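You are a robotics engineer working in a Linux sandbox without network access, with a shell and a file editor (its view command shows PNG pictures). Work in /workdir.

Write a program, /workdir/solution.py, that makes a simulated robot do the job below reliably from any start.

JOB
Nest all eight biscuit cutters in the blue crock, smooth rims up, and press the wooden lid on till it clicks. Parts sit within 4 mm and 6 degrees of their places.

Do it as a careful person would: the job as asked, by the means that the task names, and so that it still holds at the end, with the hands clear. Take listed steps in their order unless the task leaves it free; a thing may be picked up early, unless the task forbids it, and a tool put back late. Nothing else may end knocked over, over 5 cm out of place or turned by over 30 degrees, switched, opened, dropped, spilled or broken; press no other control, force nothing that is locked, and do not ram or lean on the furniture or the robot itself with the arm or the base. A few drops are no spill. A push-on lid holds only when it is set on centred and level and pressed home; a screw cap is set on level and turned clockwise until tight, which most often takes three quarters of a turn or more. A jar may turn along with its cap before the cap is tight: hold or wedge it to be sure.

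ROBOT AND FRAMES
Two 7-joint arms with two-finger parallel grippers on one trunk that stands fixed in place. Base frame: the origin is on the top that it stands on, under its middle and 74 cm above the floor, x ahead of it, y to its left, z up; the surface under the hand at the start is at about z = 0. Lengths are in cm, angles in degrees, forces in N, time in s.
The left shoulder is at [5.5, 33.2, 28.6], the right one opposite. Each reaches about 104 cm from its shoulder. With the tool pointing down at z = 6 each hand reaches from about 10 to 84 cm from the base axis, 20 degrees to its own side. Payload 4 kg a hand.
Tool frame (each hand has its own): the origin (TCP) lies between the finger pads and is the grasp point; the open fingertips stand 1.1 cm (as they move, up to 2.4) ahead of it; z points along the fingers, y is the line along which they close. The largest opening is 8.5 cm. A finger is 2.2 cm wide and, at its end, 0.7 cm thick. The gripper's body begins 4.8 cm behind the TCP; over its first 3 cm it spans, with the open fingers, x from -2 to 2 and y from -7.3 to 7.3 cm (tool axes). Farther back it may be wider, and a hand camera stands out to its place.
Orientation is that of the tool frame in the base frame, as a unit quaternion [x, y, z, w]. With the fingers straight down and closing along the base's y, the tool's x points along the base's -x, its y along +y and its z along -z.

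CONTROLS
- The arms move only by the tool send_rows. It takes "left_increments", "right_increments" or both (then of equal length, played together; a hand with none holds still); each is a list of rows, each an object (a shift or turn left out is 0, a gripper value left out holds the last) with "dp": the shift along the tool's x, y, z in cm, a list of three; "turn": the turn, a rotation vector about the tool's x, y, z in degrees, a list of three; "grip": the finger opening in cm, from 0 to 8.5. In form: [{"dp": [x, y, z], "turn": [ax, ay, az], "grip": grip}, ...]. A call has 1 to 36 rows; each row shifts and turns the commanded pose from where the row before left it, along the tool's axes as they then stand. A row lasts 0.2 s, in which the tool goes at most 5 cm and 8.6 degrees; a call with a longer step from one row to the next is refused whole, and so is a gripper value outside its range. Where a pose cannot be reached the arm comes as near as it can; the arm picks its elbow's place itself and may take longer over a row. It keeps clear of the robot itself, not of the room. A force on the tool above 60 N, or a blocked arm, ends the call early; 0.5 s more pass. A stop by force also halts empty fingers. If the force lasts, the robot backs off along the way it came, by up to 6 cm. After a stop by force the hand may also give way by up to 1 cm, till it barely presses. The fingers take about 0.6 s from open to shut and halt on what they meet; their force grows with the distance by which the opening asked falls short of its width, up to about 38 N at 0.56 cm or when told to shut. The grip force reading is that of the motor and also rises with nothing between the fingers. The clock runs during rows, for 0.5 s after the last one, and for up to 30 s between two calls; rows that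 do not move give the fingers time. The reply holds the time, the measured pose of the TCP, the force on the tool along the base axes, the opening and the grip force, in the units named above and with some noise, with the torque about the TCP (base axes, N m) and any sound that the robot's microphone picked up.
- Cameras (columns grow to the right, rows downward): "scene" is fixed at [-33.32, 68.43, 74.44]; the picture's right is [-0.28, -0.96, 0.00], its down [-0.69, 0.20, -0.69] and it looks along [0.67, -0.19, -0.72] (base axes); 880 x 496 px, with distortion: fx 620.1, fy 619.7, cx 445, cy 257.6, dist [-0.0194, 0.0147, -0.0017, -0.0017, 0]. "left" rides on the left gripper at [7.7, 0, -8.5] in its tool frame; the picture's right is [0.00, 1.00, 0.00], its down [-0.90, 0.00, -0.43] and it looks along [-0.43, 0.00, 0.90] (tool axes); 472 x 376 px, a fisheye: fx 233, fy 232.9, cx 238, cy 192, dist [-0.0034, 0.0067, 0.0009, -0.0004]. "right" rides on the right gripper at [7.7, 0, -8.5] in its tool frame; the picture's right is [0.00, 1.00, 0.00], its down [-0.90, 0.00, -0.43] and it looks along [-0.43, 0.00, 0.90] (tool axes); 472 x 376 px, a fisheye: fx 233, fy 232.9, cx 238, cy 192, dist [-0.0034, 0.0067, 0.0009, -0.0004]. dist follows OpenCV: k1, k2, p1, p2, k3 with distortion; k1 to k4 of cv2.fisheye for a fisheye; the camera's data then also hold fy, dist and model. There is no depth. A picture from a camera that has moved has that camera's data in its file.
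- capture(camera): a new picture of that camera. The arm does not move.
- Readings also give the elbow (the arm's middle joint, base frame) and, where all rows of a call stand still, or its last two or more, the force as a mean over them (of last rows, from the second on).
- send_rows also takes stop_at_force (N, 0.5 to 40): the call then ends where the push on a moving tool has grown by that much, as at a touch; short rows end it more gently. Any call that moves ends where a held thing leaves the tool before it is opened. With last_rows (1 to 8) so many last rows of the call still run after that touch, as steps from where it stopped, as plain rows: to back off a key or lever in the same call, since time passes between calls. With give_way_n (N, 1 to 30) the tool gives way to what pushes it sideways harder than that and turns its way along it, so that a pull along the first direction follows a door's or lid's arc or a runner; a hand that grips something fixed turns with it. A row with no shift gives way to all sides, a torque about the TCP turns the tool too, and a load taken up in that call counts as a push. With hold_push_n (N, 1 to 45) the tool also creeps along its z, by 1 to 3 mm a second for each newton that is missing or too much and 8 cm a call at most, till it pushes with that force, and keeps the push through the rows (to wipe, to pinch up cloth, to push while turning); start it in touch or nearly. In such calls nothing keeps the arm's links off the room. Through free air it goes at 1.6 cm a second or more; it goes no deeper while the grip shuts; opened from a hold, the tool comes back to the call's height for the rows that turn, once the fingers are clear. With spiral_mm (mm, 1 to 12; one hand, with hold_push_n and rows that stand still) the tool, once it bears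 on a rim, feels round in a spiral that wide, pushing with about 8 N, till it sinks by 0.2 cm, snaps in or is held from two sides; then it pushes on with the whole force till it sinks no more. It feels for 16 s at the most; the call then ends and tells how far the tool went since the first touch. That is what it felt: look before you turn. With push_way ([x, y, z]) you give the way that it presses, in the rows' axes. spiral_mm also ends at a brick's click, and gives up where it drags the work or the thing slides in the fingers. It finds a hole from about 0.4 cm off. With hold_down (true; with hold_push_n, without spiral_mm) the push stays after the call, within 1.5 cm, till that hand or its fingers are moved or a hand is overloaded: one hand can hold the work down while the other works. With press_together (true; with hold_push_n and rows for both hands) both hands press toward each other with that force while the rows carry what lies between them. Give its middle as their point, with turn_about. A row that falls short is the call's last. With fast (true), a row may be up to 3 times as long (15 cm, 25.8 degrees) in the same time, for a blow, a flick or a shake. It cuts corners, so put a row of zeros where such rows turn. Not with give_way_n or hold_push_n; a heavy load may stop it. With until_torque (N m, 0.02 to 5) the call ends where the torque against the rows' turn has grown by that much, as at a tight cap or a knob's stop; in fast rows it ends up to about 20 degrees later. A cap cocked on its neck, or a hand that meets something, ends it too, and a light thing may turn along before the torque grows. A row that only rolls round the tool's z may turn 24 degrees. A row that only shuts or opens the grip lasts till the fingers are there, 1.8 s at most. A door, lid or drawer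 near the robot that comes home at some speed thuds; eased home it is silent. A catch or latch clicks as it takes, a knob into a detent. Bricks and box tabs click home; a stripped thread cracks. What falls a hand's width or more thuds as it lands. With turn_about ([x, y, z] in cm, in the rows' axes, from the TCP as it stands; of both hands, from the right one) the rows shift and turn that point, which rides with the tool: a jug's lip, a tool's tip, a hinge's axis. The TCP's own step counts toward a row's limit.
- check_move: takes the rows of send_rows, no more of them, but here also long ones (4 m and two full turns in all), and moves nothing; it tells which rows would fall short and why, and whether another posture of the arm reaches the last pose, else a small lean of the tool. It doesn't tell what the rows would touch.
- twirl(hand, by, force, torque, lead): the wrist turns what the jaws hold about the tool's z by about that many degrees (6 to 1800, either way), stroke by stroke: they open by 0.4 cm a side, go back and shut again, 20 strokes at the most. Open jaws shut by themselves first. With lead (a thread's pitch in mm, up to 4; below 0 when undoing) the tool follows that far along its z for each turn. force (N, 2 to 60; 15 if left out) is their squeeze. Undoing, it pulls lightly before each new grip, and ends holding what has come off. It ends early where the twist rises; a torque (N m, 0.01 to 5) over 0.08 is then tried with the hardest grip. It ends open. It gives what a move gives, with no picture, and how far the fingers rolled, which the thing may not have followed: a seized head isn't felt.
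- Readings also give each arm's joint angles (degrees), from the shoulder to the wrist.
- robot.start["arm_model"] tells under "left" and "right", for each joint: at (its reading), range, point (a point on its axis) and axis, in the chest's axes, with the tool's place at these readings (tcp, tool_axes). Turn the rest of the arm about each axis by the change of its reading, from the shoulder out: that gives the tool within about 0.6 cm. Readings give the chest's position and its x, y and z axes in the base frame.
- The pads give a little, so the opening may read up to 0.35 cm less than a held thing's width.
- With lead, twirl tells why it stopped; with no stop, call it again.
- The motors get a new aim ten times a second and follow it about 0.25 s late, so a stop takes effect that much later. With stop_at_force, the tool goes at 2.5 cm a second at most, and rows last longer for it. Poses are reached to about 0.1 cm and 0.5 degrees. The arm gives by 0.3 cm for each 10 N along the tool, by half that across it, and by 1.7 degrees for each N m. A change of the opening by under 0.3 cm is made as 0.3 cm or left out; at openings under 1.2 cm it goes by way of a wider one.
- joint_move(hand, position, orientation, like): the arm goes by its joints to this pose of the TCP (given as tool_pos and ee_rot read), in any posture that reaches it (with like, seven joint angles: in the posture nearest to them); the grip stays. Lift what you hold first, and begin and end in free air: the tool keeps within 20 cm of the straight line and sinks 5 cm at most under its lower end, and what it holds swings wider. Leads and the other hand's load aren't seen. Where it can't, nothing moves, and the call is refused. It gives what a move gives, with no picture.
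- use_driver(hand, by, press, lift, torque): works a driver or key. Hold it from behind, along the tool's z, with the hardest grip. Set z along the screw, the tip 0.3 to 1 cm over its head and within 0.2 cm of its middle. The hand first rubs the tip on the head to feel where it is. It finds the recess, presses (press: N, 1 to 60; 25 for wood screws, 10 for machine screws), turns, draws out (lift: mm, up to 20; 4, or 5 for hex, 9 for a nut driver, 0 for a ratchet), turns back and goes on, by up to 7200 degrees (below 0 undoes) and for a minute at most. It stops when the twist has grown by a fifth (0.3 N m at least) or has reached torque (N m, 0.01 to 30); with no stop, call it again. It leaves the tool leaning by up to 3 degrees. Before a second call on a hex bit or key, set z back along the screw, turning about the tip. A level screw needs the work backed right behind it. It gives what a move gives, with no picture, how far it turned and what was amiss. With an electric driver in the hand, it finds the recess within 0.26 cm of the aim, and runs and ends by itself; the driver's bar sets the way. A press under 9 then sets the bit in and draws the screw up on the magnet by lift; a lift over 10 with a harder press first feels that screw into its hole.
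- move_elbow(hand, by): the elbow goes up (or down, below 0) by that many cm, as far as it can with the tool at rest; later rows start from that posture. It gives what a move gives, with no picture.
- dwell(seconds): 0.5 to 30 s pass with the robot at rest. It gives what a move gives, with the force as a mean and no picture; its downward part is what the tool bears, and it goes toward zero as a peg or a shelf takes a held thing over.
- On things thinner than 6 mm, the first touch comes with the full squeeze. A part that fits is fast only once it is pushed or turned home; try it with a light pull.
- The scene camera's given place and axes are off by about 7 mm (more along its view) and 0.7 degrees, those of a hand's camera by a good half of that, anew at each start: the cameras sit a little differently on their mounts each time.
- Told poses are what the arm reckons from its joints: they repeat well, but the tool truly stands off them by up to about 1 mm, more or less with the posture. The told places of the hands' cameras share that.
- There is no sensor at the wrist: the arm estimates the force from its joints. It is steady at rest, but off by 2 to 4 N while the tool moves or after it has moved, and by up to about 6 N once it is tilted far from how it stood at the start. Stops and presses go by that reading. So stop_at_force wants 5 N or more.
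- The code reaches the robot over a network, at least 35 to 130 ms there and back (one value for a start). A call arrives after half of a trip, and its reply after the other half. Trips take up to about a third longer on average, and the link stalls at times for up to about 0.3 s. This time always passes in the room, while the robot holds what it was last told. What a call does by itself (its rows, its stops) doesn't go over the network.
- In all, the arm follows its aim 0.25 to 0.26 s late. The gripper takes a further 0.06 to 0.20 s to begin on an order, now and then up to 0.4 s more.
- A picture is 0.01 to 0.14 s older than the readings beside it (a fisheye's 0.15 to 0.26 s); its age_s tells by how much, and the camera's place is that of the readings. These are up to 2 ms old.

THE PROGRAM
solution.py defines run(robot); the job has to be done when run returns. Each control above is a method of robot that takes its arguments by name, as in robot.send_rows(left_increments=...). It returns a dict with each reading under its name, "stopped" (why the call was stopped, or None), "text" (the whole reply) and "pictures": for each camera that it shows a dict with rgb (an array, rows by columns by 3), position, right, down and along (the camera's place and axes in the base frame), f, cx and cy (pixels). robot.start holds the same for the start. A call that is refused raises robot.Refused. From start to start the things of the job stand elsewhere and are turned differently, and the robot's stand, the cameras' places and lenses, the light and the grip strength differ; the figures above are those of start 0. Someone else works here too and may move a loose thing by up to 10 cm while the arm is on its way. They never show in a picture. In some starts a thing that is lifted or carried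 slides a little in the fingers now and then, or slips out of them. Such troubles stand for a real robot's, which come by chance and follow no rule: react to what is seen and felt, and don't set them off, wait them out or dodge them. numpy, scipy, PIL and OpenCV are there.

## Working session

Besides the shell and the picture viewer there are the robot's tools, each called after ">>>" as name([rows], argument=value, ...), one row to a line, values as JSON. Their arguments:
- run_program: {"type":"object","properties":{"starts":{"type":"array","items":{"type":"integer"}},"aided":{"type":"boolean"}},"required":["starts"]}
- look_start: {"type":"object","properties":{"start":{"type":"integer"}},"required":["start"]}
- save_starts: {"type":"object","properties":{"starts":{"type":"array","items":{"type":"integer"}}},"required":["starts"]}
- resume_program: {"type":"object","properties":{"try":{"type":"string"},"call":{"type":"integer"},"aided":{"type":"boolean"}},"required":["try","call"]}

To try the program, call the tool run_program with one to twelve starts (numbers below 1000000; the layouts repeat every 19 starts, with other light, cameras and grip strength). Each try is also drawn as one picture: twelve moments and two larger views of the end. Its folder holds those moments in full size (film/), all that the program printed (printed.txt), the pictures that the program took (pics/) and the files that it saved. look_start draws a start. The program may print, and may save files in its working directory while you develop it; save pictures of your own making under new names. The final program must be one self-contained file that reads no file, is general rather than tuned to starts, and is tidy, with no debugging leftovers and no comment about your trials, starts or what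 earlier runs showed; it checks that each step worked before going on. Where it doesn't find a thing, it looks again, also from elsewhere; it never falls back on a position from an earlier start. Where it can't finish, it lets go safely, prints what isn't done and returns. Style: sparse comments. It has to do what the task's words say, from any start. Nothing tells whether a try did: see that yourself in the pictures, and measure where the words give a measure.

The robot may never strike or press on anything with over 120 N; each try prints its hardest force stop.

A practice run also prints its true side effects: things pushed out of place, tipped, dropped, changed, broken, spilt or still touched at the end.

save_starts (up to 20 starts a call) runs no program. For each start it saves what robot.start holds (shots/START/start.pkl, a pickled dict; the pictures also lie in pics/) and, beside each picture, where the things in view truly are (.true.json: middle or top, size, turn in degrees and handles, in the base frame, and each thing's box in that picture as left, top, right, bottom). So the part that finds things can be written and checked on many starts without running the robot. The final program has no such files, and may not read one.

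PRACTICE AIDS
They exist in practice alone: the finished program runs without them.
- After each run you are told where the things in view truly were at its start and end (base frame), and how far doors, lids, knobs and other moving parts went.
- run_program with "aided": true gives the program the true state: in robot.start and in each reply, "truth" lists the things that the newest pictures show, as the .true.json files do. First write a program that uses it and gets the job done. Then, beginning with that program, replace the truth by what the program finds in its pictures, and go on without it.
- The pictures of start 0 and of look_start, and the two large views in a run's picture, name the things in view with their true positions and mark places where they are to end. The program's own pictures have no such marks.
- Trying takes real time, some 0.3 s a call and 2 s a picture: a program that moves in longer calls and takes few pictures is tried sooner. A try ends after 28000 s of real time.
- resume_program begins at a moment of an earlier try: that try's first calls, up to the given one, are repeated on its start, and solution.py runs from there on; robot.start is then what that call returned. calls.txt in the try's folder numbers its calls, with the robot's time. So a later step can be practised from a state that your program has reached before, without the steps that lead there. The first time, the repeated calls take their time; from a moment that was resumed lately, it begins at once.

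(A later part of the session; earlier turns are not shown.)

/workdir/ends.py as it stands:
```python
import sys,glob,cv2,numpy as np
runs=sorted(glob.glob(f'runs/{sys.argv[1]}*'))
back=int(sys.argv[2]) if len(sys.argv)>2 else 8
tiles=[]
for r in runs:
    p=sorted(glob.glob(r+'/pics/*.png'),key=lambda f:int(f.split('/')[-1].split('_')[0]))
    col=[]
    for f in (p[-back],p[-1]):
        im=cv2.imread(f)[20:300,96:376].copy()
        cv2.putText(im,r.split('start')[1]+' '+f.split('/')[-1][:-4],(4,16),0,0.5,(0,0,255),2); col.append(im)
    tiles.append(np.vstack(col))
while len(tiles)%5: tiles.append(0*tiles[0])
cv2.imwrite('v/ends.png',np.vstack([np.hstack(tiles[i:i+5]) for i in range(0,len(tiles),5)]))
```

>>> run_program(starts=[210,211,212,213,214,215,216,217,218,219])

```text
start 210: the program ran to its end; ended at 393 s after 274 calls; force stops 0; side effects: none; picture: runs/023_start210/film.png
truly, at the start (base frame, cm): stoneware crock middle [34.9, 25.6, 2.2], turned -66.0 degrees; white biscuit cutter middle [57.2, 28.4, 1.6], turned -158.0 degrees; teal biscuit cutter middle [39.0, 42.5, 1.6], turned -170.0 degrees; green biscuit cutter middle [37.1, 10.3, 1.6], turned 175.0 degrees; yellow biscuit cutter middle [25.5, 38.6, 1.6], turned -15.0 degrees; orange biscuit cutter middle [17.9, 19.7, 1.6], turned -124.0 degrees; red biscuit cutter middle [41.4, 1.4, 1.6], turned -28.0 degrees; pink biscuit cutter middle [18.3, 33.7, 1.6], turned 78.0 degrees; purple biscuit cutter middle [30.8, 2.7, 1.6], turned 64.0 degrees; wooden lid middle [50.4, 12.5, 1.8], turned 171.0 degrees; gingerbread door gable middle [42.4, -13.8, 5.2], turned -90.0 degrees; gingerbread side wall middle [38.6, -13.8, 3.6], turned -90.0 degrees; gingerbread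 side wall middle [34.8, -13.8, 3.6], turned -90.0 degrees; gingerbread back gable middle [46.2, -13.8, 5.2], turned -90.0 degrees; wall biscuit holder middle [40.5, -13.8, 0.9], turned -90.0 degrees; gingerbread roof panel middle [27.0, -13.8, 1.1], turned 0.0 degrees
truly, at the end (base frame, cm): stoneware crock middle [34.9, 25.6, 2.2], turned -66.0 degrees; white biscuit cutter middle [34.8, 25.6, 2.6], turned 180.0 degrees; teal biscuit cutter middle [34.9, 25.5, 2.6], turned -146.0 degrees; green biscuit cutter middle [34.9, 25.5, 2.6], turned 175.0 degrees; yellow biscuit cutter middle [34.8, 25.5, 2.6], turned -13.0 degrees; orange biscuit cutter middle [34.8, 25.4, 2.6], turned -124.0 degrees; red biscuit cutter middle [34.8, 25.4, 2.6], turned -31.0 degrees; pink biscuit cutter middle [34.9, 25.4, 2.6], turned 77.0 degrees; purple biscuit cutter middle [34.9, 25.4, 2.6], turned 62.0 degrees; wooden lid middle [34.9, 25.6, 5.4], turned 171.0 degrees; gingerbread door gable middle [42.4, -13.8, 5.2], turned -90.0 degrees; gingerbread side wall middle [38.6, -13.8, 3.6], turned -90.0 degrees; gingerbread back gable middle [46.2, -13.8, 5.2], turned -90.0 degrees; gingerbread side wall middle [34.8, -13.8, 3.6], turned -90.0 degrees; wall biscuit holder middle [40.5, -13.8, 0.9], turned -90.0 degrees; gingerbread roof panel middle [27.0, -13.8, 1.1], turned 0.0 degrees
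All eight cutters are nested and the lid has clicked home.

start 211: the program ran to its end; ended at 580 s after 365 calls; force stops 0; side effects: none; picture: runs/023_start211/film.png
truly, at the start (base frame, cm): stoneware crock middle [43.7, 26.5, 2.2], turned 11.0 degrees; white biscuit cutter middle [57.8, 38.3, 1.6], turned -71.0 degrees; teal biscuit cutter middle [45.5, 41.1, 1.6], turned -158.0 degrees; green biscuit cutter middle [35.6, 12.6, 1.6], turned 129.0 degrees; yellow biscuit cutter middle [42.7, 51.5, 1.6], turned 103.0 degrees; orange biscuit cutter middle [25.9, 18.4, 1.6], turned 25.0 degrees; red biscuit cutter middle [19.2, 49.4, 1.6], turned -163.0 degrees; pink biscuit cutter middle [16.6, 34.7, 1.6], turned -36.0 degrees; purple biscuit cutter middle [34.2, 24.1, 1.6], turned 78.0 degrees; wooden lid middle [60.1, 21.0, 1.8], turned 180.0 degrees; gingerbread door gable middle [42.4, -8.8, 5.2], turned -90.0 degrees; gingerbread side wall middle [38.6, -8.8, 3.6], turned -90.0 degrees; gingerbread side wall middle [34.8, -8.8, 3.6], turned -90.0 degrees; gingerbread back gable middle [46.2, -8.8, 5.2], turned -90.0 degrees; wall biscuit holder middle [40.5, -8.8, 0.9], turned -90.0 degrees; gingerbread roof panel middle [27.0, -8.8, 1.1], turned 0.0 degrees
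truly, at the end (base frame, cm): stoneware crock middle [43.7, 26.5, 2.2], turned 11.0 degrees; wooden lid middle [43.7, 26.5, 5.4], turned 180.0 degrees; gingerbread door gable middle [42.4, -8.8, 5.2], turned -90.0 degrees; gingerbread side wall middle [38.6, -8.8, 3.6], turned -90.0 degrees; gingerbread side wall middle [34.8, -8.8, 3.6], turned -90.0 degrees; striped candy stick middle [24.0, -31.0, 1.2], turned 0.0 degrees; gingerbread back gable middle [46.2, -8.8, 5.2], turned -90.0 degrees; slate platter middle [37.0, -31.0, 1.2], turned -90.0 degrees; wall biscuit holder middle [40.5, -8.8, 0.9], turned -90.0 degrees; stick rest middle [24.0, -31.0, 0.6], turned -90.0 degrees; gingerbread roof panel middle [27.0, -8.8, 1.1], turned 0.0 degrees; orange lollipop middle [34.8, -50.2, 3.4], turned -90.0 degrees; gingerbread leaflet middle [63.4, -31.0, 13.3], turned -90.0 degrees
Trying again: red is no longer under the hand
All eight cutters are nested and the lid has clicked home.

start 212: the program ran to its end; ended at 408 s after 291 calls; force stops 0; side effects: none; picture: runs/023_start212/film.png
truly, at the start (base frame, cm): stoneware crock middle [35.1, 13.3, 2.2], turned -98.0 degrees; white biscuit cutter middle [58.8, 21.0, 1.6], turned 72.0 degrees; teal biscuit cutter middle [45.4, 28.3, 1.6], turned -99.0 degrees; green biscuit cutter middle [23.1, 3.5, 1.6], turned 173.0 degrees; yellow biscuit cutter middle [21.1, 22.6, 1.6], turned -123.0 degrees; orange biscuit cutter middle [31.0, -5.9, 1.6], turned 40.0 degrees; red biscuit cutter middle [21.6, 11.7, 1.6], turned 55.0 degrees; pink biscuit cutter middle [31.3, 39.9, 1.6], turned 100.0 degrees; purple biscuit cutter middle [42.2, -0.2, 1.6], turned -164.0 degrees; wooden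 lid middle [58.5, 3.2, 1.8], turned 45.0 degrees; gingerbread door gable middle [42.4, -18.8, 5.2], turned -90.0 degrees; gingerbread side wall middle [38.6, -18.8, 3.6], turned -90.0 degrees; gingerbread side wall middle [34.8, -18.8, 3.6], turned -90.0 degrees; gingerbread back gable middle [46.2, -18.8, 5.2], turned -90.0 degrees; wall biscuit holder middle [40.5, -18.8, 0.9], turned -90.0 degrees; gingerbread roof panel middle [27.0, -18.8, 1.1], turned 0.0 degrees
truly, at the end (base frame, cm): stoneware crock middle [35.1, 13.4, 2.2], turned -98.0 degrees; white biscuit cutter middle [35.2, 13.3, 2.6], turned 73.0 degrees; teal biscuit cutter middle [35.2, 13.3, 2.6], turned -100.0 degrees; green biscuit cutter middle [35.2, 13.3, 2.6], turned 172.0 degrees; yellow biscuit cutter middle [35.3, 13.4, 2.6], turned -122.0 degrees; orange biscuit cutter middle [35.3, 13.3, 2.6], turned 38.0 degrees; red biscuit cutter middle [35.2, 13.4, 2.6], turned 52.0 degrees; pink biscuit cutter middle [35.1, 13.3, 2.6], turned 104.0 degrees; purple biscuit cutter middle [35.1, 13.3, 2.6], turned -167.0 degrees; wooden lid middle [35.1, 13.4, 5.4], turned 45.0 degrees; gingerbread side wall middle [34.8, -18.8, 3.6], turned -90.0 degrees; gingerbread side wall middle [38.6, -18.8, 3.6], turned -90.0 degrees; gingerbread door gable middle [42.4, -18.8, 5.2], turned -90.0 degrees; gingerbread back gable middle [46.2, -18.8, 5.2], turned -90.0 degrees; wall biscuit holder middle [40.5, -18.8, 0.9], turned -90.0 degrees; gingerbread roof panel middle [27.0, -18.8, 1.1], turned 0.0 degrees
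Trying again: the fingers missed red
All eight cutters are nested and the lid has clicked home.

start 213: the program ran to its end; ended at 394 s after 273 calls; force stops 0; side effects: none; picture: runs/023_start213/film.png
truly, at the start (base frame, cm): stoneware crock middle [36.2, 13.0, 2.2], turned -104.0 degrees; white biscuit cutter middle [49.3, 34.7, 1.6], turned -135.0 degrees; teal biscuit cutter middle [32.7, 29.3, 1.6], turned 35.0 degrees; green biscuit cutter middle [33.5, -0.9, 1.6], turned 130.0 degrees; yellow biscuit cutter middle [37.3, 40.3, 1.6], turned 166.0 degrees; orange biscuit cutter middle [19.5, 6.4, 1.6], turned -138.0 degrees; red biscuit cutter middle [43.2, 1.1, 1.6], turned -55.0 degrees; pink biscuit cutter middle [22.0, 26.9, 1.6], turned 52.0 degrees; purple biscuit cutter middle [14.4, 14.8, 1.6], turned 5.0 degrees; wooden lid middle [60.6, 3.3, 1.8], turned -139.0 degrees; gingerbread door gable middle [42.4, -18.8, 5.2], turned -90.0 degrees; gingerbread back gable middle [46.2, -18.8, 5.2], turned -90.0 degrees; gingerbread side wall middle [38.6, -18.8, 3.6], turned -90.0 degrees; gingerbread side wall middle [34.8, -18.8, 3.6], turned -90.0 degrees; wall biscuit holder middle [40.5, -18.8, 0.9], turned -90.0 degrees
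truly, at the end (base frame, cm): stoneware crock middle [36.2, 13.0, 2.2], turned -104.0 degrees; white biscuit cutter middle [36.3, 12.9, 2.6], turned -165.0 degrees; teal biscuit cutter middle [36.2, 13.0, 2.6], turned 36.0 degrees; green biscuit cutter middle [36.3, 13.0, 2.6], turned 130.0 degrees; yellow biscuit cutter middle [36.3, 13.0, 2.6], turned -170.0 degrees; orange biscuit cutter middle [36.3, 13.0, 2.6], turned -138.0 degrees; red biscuit cutter middle [36.4, 13.0, 2.6], turned -53.0 degrees; pink biscuit cutter middle [36.4, 13.0, 2.6], turned 49.0 degrees; purple biscuit cutter middle [36.4, 12.9, 2.6], turned 8.0 degrees; wooden lid middle [36.2, 13.0, 5.4], turned -139.0 degrees; gingerbread side wall middle [34.8, -18.8, 3.6], turned -90.0 degrees; gingerbread side wall middle [38.6, -18.8, 3.6], turned -90.0 degrees; gingerbread door gable middle [42.4, -18.8, 5.2], turned -90.0 degrees; gingerbread back gable middle [46.2, -18.8, 5.2], turned -90.0 degrees; wall biscuit holder middle [40.5, -18.8, 0.9], turned -90.0 degrees; gingerbread roof panel middle [27.0, -18.8, 1.1], turned 0.0 degrees
All eight cutters are nested and the lid has clicked home.

start 214: the program ran to its end; ended at 382 s after 277 calls; force stops 0; side effects: none; picture: runs/023_start214/film.png
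truly, at the start (base frame, cm): stoneware crock middle [36.2, 20.3, 2.2], turned -98.0 degrees; white biscuit cutter middle [50.0, 14.1, 1.6], turned 99.0 degrees; teal biscuit cutter middle [19.6, 40.4, 1.6], turned 143.0 degrees; green biscuit cutter middle [25.1, 19.7, 1.6], turned -1.0 degrees; yellow biscuit cutter middle [47.8, 28.0, 1.6], turned 91.0 degrees; orange biscuit cutter middle [31.9, 5.3, 1.6], turned 30.0 degrees; red biscuit cutter middle [26.1, -4.7, 1.6], turned 36.0 degrees; pink biscuit cutter middle [32.7, 32.4, 1.6], turned -27.0 degrees; purple biscuit cutter middle [19.0, 31.8, 1.6], turned -33.0 degrees; wooden lid middle [47.5, -1.5, 1.8], turned 20.0 degrees; gingerbread door gable middle [42.4, -18.8, 5.2], turned -90.0 degrees; gingerbread side wall middle [38.6, -18.8, 3.6], turned -90.0 degrees; gingerbread side wall middle [34.8, -18.8, 3.6], turned -90.0 degrees; gingerbread back gable middle [46.2, -18.8, 5.2], turned -90.0 degrees; wall biscuit holder middle [40.5, -18.8, 0.9], turned -90.0 degrees; gingerbread roof panel middle [27.0, -18.8, 1.1], turned 0.0 degrees
truly, at the end (base frame, cm): stoneware crock middle [36.2, 20.4, 2.2], turned -98.0 degrees; white biscuit cutter middle [36.2, 20.5, 2.6], turned 105.0 degrees; teal biscuit cutter middle [36.3, 20.5, 2.6], turned 143.0 degrees; green biscuit cutter middle [36.3, 20.6, 2.6], turned -2.0 degrees; yellow biscuit cutter middle [36.3, 20.7, 2.6], turned 91.0 degrees; orange biscuit cutter middle [36.4, 20.7, 2.6], turned 30.0 degrees; red biscuit cutter middle [36.4, 20.6, 2.6], turned 38.0 degrees; pink biscuit cutter middle [36.5, 20.7, 2.6], turned -28.0 degrees; purple biscuit cutter middle [36.5, 20.7, 2.6], turned -30.0 degrees; wooden lid middle [36.2,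 20.4, 5.4], turned 20.0 degrees; gingerbread side wall middle [34.8, -18.8, 3.6], turned -90.0 degrees; gingerbread side wall middle [38.6, -18.8, 3.6], turned -90.0 degrees; gingerbread door gable middle [42.4, -18.8, 5.2], turned -90.0 degrees; gingerbread back gable middle [46.2, -18.8, 5.2], turned -90.0 degrees; wall biscuit holder middle [40.5, -18.8, 0.9], turned -90.0 degrees; gingerbread roof panel middle [27.0, -18.8, 1.1], turned 0.0 degrees
All eight cutters are nested and the lid has clicked home.

start 215: the program ran to its end; ended at 393 s after 272 calls; force stops 0; side effects: none; picture: runs/023_start215/film.png
truly, at the start (base frame, cm): stoneware crock middle [39.0, 21.0, 2.2], turned 76.0 degrees; white biscuit cutter middle [58.4, 23.1, 1.6], turned 30.0 degrees; teal biscuit cutter middle [37.7, 39.1, 1.6], turned -94.0 degrees; green biscuit cutter middle [40.1, -3.4, 1.6], turned -92.0 degrees; yellow biscuit cutter middle [17.2, 37.8, 1.6], turned 100.0 degrees; orange biscuit cutter middle [27.1, 3.5, 1.6], turned 44.0 degrees; red biscuit cutter middle [26.1, 18.6, 1.6], turned 177.0 degrees; pink biscuit cutter middle [25.3, 31.3, 1.6], turned 95.0 degrees; purple biscuit cutter middle [19.6, 1.9, 1.6], turned -133.0 degrees; wooden lid middle [55.8, -1.5, 1.8], turned 130.0 degrees; gingerbread door gable middle [42.4, -18.8, 5.2], turned -90.0 degrees; gingerbread side wall middle [38.6, -18.8, 3.6], turned -90.0 degrees; gingerbread side wall middle [34.8, -18.8, 3.6], turned -90.0 degrees; gingerbread back gable middle [46.2, -18.8, 5.2], turned -90.0 degrees; wall biscuit holder middle [40.5, -18.8, 0.9], turned -90.0 degrees; gingerbread roof panel middle [27.0, -18.8, 1.1], turned 0.0 degrees
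truly, at the end (base frame, cm): stoneware crock middle [39.0, 21.0, 2.2], turned 76.0 degrees; white biscuit cutter middle [39.0, 21.1, 2.6], turned 30.0 degrees; teal biscuit cutter middle [38.9, 20.9, 2.6], turned -87.0 degrees; green biscuit cutter middle [38.9, 20.9, 2.6], turned -92.0 degrees; yellow biscuit cutter middle [39.0, 20.9, 2.6], turned 98.0 degrees; orange biscuit cutter middle [39.0, 20.9, 2.6], turned 45.0 degrees; red biscuit cutter middle [39.0, 20.8, 2.6], turned 178.0 degrees; pink biscuit cutter middle [39.0, 20.9, 2.6], turned 98.0 degrees; purple biscuit cutter middle [38.9, 21.0, 2.6], turned -136.0 degrees; wooden lid middle [39.0, 21.0, 5.4], turned 130.0 degrees; gingerbread door gable middle [42.4, -18.8, 5.2], turned -90.0 degrees; gingerbread back gable middle [46.2, -18.8, 5.2], turned -90.0 degrees; gingerbread side wall middle [38.6, -18.8, 3.6], turned -90.0 degrees; gingerbread side wall middle [34.8, -18.8, 3.6], turned -90.0 degrees; wall biscuit holder middle [40.5, -18.8, 0.9], turned -90.0 degrees
All eight cutters are nested and the lid has clicked home.

start 216: the program ran to its end; ended at 381 s after 275 calls; force stops 0; side effects: none; picture: runs/023_start216/film.png
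truly, at the start (base frame, cm): stoneware crock middle [30.2, 16.6, 2.2], turned 176.0 degrees; white biscuit cutter middle [17.6, 27.1, 1.6], turned -116.0 degrees; teal biscuit cutter middle [43.6, 14.8, 1.6], turned -48.0 degrees; green biscuit cutter middle [55.2, 14.7, 1.6], turned -114.0 degrees; yellow biscuit cutter middle [43.5, 38.0, 1.6], turned 169.0 degrees; orange biscuit cutter middle [31.9, 6.4, 1.6], turned -91.0 degrees; red biscuit cutter middle [51.7, 24.7, 1.6], turned -104.0 degrees; pink biscuit cutter middle [14.0, 10.3, 1.6], turned -121.0 degrees; purple biscuit cutter middle [21.9, 1.8, 1.6], turned 37.0 degrees; wooden lid middle [53.2, 0.6, 1.8], turned -155.0 degrees; gingerbread door gable middle [42.4, -18.8, 5.2], turned -90.0 degrees; gingerbread side wall middle [38.6, -18.8, 3.6], turned -90.0 degrees; gingerbread side wall middle [34.8, -18.8, 3.6], turned -90.0 degrees; gingerbread back gable middle [46.2, -18.8, 5.2], turned -90.0 degrees; wall biscuit holder middle [40.5, -18.8, 0.9], turned -90.0 degrees; gingerbread roof panel middle [27.0, -18.8, 1.1], turned 0.0 degrees
truly, at the end (base frame, cm): stoneware crock middle [30.2, 16.6, 2.2], turned 176.0 degrees; white biscuit cutter middle [30.3, 16.6, 2.6], turned -116.0 degrees; teal biscuit cutter middle [30.3, 16.5, 2.6], turned -48.0 degrees; green biscuit cutter middle [30.3, 16.4, 2.6], turned -113.0 degrees; yellow biscuit cutter middle [30.3, 16.5, 2.6], turned 146.0 degrees; orange biscuit cutter middle [30.4, 16.5, 2.6], turned -89.0 degrees; red biscuit cutter middle [30.3, 16.5, 2.6], turned -105.0 degrees; pink biscuit cutter middle [30.2, 16.6, 2.6], turned -123.0 degrees; purple biscuit cutter middle [30.2, 16.6, 2.6], turned 33.0 degrees; wooden lid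 middle [30.2, 16.6, 5.4], turned -155.0 degrees; gingerbread roof panel middle [27.0, -18.8, 1.1], turned 0.0 degrees; gingerbread side wall middle [34.8, -18.8, 3.6], turned -90.0 degrees; gingerbread side wall middle [38.6, -18.8, 3.6], turned -90.0 degrees; gingerbread door gable middle [42.4, -18.8, 5.2], turned -90.0 degrees; wall biscuit holder middle [40.5, -18.8, 0.9], turned -90.0 degrees; gingerbread back gable middle [46.2, -18.8, 5.2], turned -90.0 degrees
All eight cutters are nested and the lid has clicked home.

start 217: the program ran to its end; ended at 428 s after 296 calls; force stops 0; side effects: none; picture: runs/023_start217/film.png
truly, at the start (base frame, cm): stoneware crock middle [35.5, 21.8, 2.2], turned -106.0 degrees; white biscuit cutter middle [51.9, 29.7, 1.6], turned -163.0 degrees; teal biscuit cutter middle [47.3, 42.1, 1.6], turned 62.0 degrees; green biscuit cutter middle [24.9, 5.4, 1.6], turned 39.0 degrees; yellow biscuit cutter middle [30.3, 35.0, 1.6], turned -39.0 degrees; orange biscuit cutter middle [39.4, 10.6, 1.6], turned -92.0 degrees; red biscuit cutter middle [31.1, 44.6, 1.6], turned 126.0 degrees; pink biscuit cutter middle [37.2, 52.0, 1.6], turned -175.0 degrees; purple biscuit cutter middle [22.5, 39.9, 1.6], turned 89.0 degrees; wooden lid middle [49.4, 16.5, 1.8], turned 177.0 degrees; gingerbread door gable middle [42.4, -8.8, 5.2], turned -90.0 degrees; gingerbread side wall middle [38.6, -8.8, 3.6], turned -90.0 degrees; gingerbread side wall middle [34.8, -8.8, 3.6], turned -90.0 degrees; gingerbread back gable middle [46.2, -8.8, 5.2], turned -90.0 degrees; wall biscuit holder middle [40.5, -8.8, 0.9], turned -90.0 degrees; gingerbread roof panel middle [27.0, -8.8, 1.1], turned 0.0 degrees
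truly, at the end (base frame, cm): stoneware crock middle [35.3, 21.8, 2.2], turned -106.0 degrees; white biscuit cutter middle [35.3, 21.9, 2.6], turned -171.0 degrees; teal biscuit cutter middle [35.2, 21.8, 2.6], turned 31.0 degrees; green biscuit cutter middle [35.3, 21.8, 2.6], turned 38.0 degrees; yellow biscuit cutter middle [35.3, 21.9, 2.6], turned -39.0 degrees; orange biscuit cutter middle [35.4, 21.8, 2.6], turned -90.0 degrees; red biscuit cutter middle [35.3, 21.7, 2.6], turned 143.0 degrees; pink biscuit cutter middle [35.4, 21.8, 2.6], turned 129.0 degrees; purple biscuit cutter middle [35.3, 21.8, 2.6], turned 92.0 degrees; wooden lid middle [35.3, 21.8, 5.4], turned 178.0 degrees; gingerbread side wall middle [34.8, -8.8, 3.6], turned -90.0 degrees; gingerbread side wall middle [38.6, -8.8, 3.6], turned -90.0 degrees; gingerbread door gable middle [42.4, -8.8, 5.2], turned -90.0 degrees; gingerbread back gable middle [46.2, -8.8, 5.2], turned -90.0 degrees; wall biscuit holder middle [40.5, -8.8, 0.9], turned -90.0 degrees; gingerbread roof panel middle [27.0, -8.8, 1.1], turned 0.0 degrees
All eight cutters are nested and the lid has clicked home.

start 218: the program ran to its end; ended at 406 s after 285 calls; force stops 0; side effects: none; picture: runs/023_start218/film.png
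truly, at the start (base frame, cm): stoneware crock middle [35.4, 12.9, 2.2], turned 167.0 degrees; white biscuit cutter middle [56.3, 21.5, 1.6], turned -68.0 degrees; teal biscuit cutter middle [19.9, 17.6, 1.6], turned -62.0 degrees; green biscuit cutter middle [43.2, 25.0, 1.6], turned 4.0 degrees; yellow biscuit cutter middle [31.5, 35.8, 1.6], turned 59.0 degrees; orange biscuit cutter middle [37.5, -0.7, 1.6], turned 107.0 degrees; red biscuit cutter middle [32.9, 24.0, 1.6], turned -158.0 degrees; pink biscuit cutter middle [19.1, 5.5, 1.6], turned 62.0 degrees; purple biscuit cutter middle [23.2, 33.3, 1.6], turned 57.0 degrees; wooden lid middle [55.3, 5.4, 1.8], turned 61.0 degrees; gingerbread door gable middle [42.4, -18.8, 5.2], turned -90.0 degrees; gingerbread side wall middle [38.6, -18.8, 3.6], turned -90.0 degrees; gingerbread side wall middle [34.8, -18.8, 3.6], turned -90.0 degrees; gingerbread back gable middle [46.2, -18.8, 5.2], turned -90.0 degrees; wall biscuit holder middle [40.5, -18.8, 0.9], turned -90.0 degrees; gingerbread roof panel middle [27.0, -18.8, 1.1], turned 0.0 degrees
truly, at the end (base frame, cm): stoneware crock middle [35.4, 12.8, 2.2], turned 167.0 degrees; white biscuit cutter middle [35.4, 12.8, 2.6], turned -68.0 degrees; teal biscuit cutter middle [35.4, 12.8, 2.6], turned -61.0 degrees; green biscuit cutter middle [35.4, 12.8, 2.6], turned 5.0 degrees; yellow biscuit cutter middle [35.3, 12.8, 2.6], turned 57.0 degrees; orange biscuit cutter middle [35.3, 12.8, 2.6], turned 108.0 degrees; red biscuit cutter middle [35.3, 12.8, 2.6], turned -158.0 degrees; pink biscuit cutter middle [35.3, 12.8, 2.6], turned 58.0 degrees; purple biscuit cutter middle [35.4, 12.8, 2.6], turned 55.0 degrees; wooden lid middle [35.4,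 12.8, 5.4], turned 61.0 degrees; gingerbread side wall middle [34.8, -18.8, 3.6], turned -90.0 degrees; gingerbread side wall middle [38.6, -18.8, 3.6], turned -90.0 degrees; gingerbread door gable middle [42.4, -18.8, 5.2], turned -90.0 degrees; gingerbread back gable middle [46.2, -18.8, 5.2], turned -90.0 degrees; wall biscuit holder middle [40.5, -18.8, 0.9], turned -90.0 degrees; gingerbread roof panel middle [27.0, -18.8, 1.1], turned 0.0 degrees
Trying again: the fingers missed yellow
All eight cutters are nested and the lid has clicked home.

start 219: the program ran to its end; ended at 379 s after 269 calls; force stops 0; side effects: none; picture: runs/023_start219/film.png
truly, at the start (base frame, cm): stoneware crock middle [20.6, 35.6, 2.2], turned -1.0 degrees; white biscuit cutter middle [45.1, 23.5, 1.6], turned -102.0 degrees; teal biscuit cutter middle [43.0, 37.7, 1.6], turned 89.0 degrees; green biscuit cutter middle [39.3, 9.6, 1.6], turned 52.0 degrees; yellow biscuit cutter middle [24.3, 18.9, 1.6], turned -127.0 degrees; orange biscuit cutter middle [27.2, -2.4, 1.6], turned 42.0 degrees; red biscuit cutter middle [33.7, 21.2, 1.6], turned 88.0 degrees; pink biscuit cutter middle [18.5, 7.3, 1.6], turned -178.0 degrees; purple biscuit cutter middle [28.4, 27.0, 1.6], turned 113.0 degrees; wooden lid middle [52.0, 3.9, 1.8], turned -170.0 degrees; gingerbread door gable middle [42.4, -13.8, 5.2], turned -90.0 degrees; gingerbread back gable middle [46.2, -13.8, 5.2], turned -90.0 degrees; gingerbread side wall middle [38.6, -13.8, 3.6], turned -90.0 degrees; gingerbread side wall middle [34.8, -13.8, 3.6], turned -90.0 degrees; wall biscuit holder middle [40.5, -13.8, 0.9], turned -90.0 degrees; gingerbread roof panel middle [27.0, -13.8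, 1.1], turned 0.0 degrees
truly, at the end (base frame, cm): stoneware crock middle [20.6, 35.6, 2.2], turned -1.0 degrees; white biscuit cutter middle [20.7, 35.7, 2.6], turned -65.0 degrees; teal biscuit cutter middle [20.6, 35.7, 2.6], turned 112.0 degrees; green biscuit cutter middle [20.6, 35.7, 2.6], turned 56.0 degrees; yellow biscuit cutter middle [20.6, 35.7, 2.6], turned -127.0 degrees; orange biscuit cutter middle [20.6, 35.7, 2.6], turned -130.0 degrees; red biscuit cutter middle [20.6, 35.7, 2.6], turned 88.0 degrees; pink biscuit cutter middle [20.7, 35.7, 2.6], turned -177.0 degrees; purple biscuit cutter middle [20.6, 35.7, 2.6], turned 112.0 degrees; wooden lid middle [20.6, 35.6, 5.4], turned -169.0 degrees
All eight cutters are nested and the lid has clicked home.
```

```bash
cd /workdir && ls && wc -l solution.py src/*.py && python3 ends.py 023 && cat mk.sh
```

```text
dev_aided.py
dev_drop.py
dev_flip.py
dev_giveup.py
dev_j.py
dev_log.py
dev_ref.py
dev_slip.py
devlib.py
edit.py
ends.py
ev.py
final_018.py
final_021.py
held.pkl
jm.pkl
lay.py
layouts.py
mk.sh
pics
pl.sh
reg.py
replay.py
rows.pkl
runs
seg.sh
shots
solution.py
src
src_old
src_v1
src_v2
src_v2a
start0
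strip.py
t1.py
t10.py
t11.py
t12.py
t13.py
t14.py
t15.py
t16.py
t17.py
t18.py
t19.py
t2.py
t20.py
t21.py
t22.py
t23.py
t24.py
t25.py
t26.py
t27.py
t28.py
t29.py
t3.py
t30.py
t31.py
t32.py
t33.py
t34.py
t35.py
t36.py
t37.py
t38.py
t39.py
t4.py
t40.py
t41.py
t42.py
t5.py
t6.py
t7.py
t8.py
t9.py
t_fk.py
t_kin.py
t_show.py
t_show2.py
tl.py
tw.pkl
v
vlib.py
  1352 solution.py
    56 src/a_head.py
   205 src/b_plan.py
   401 src/c_see.py
    96 src/d_arm.py
   594 src/e_job.py
  2704 total
#!/bin/sh
cd /workdir
cat src/a_head.py src/b_plan.py src/c_see.py src/d_arm.py src/e_job.py $1 > solution.py && python3 -c "import solution"
```

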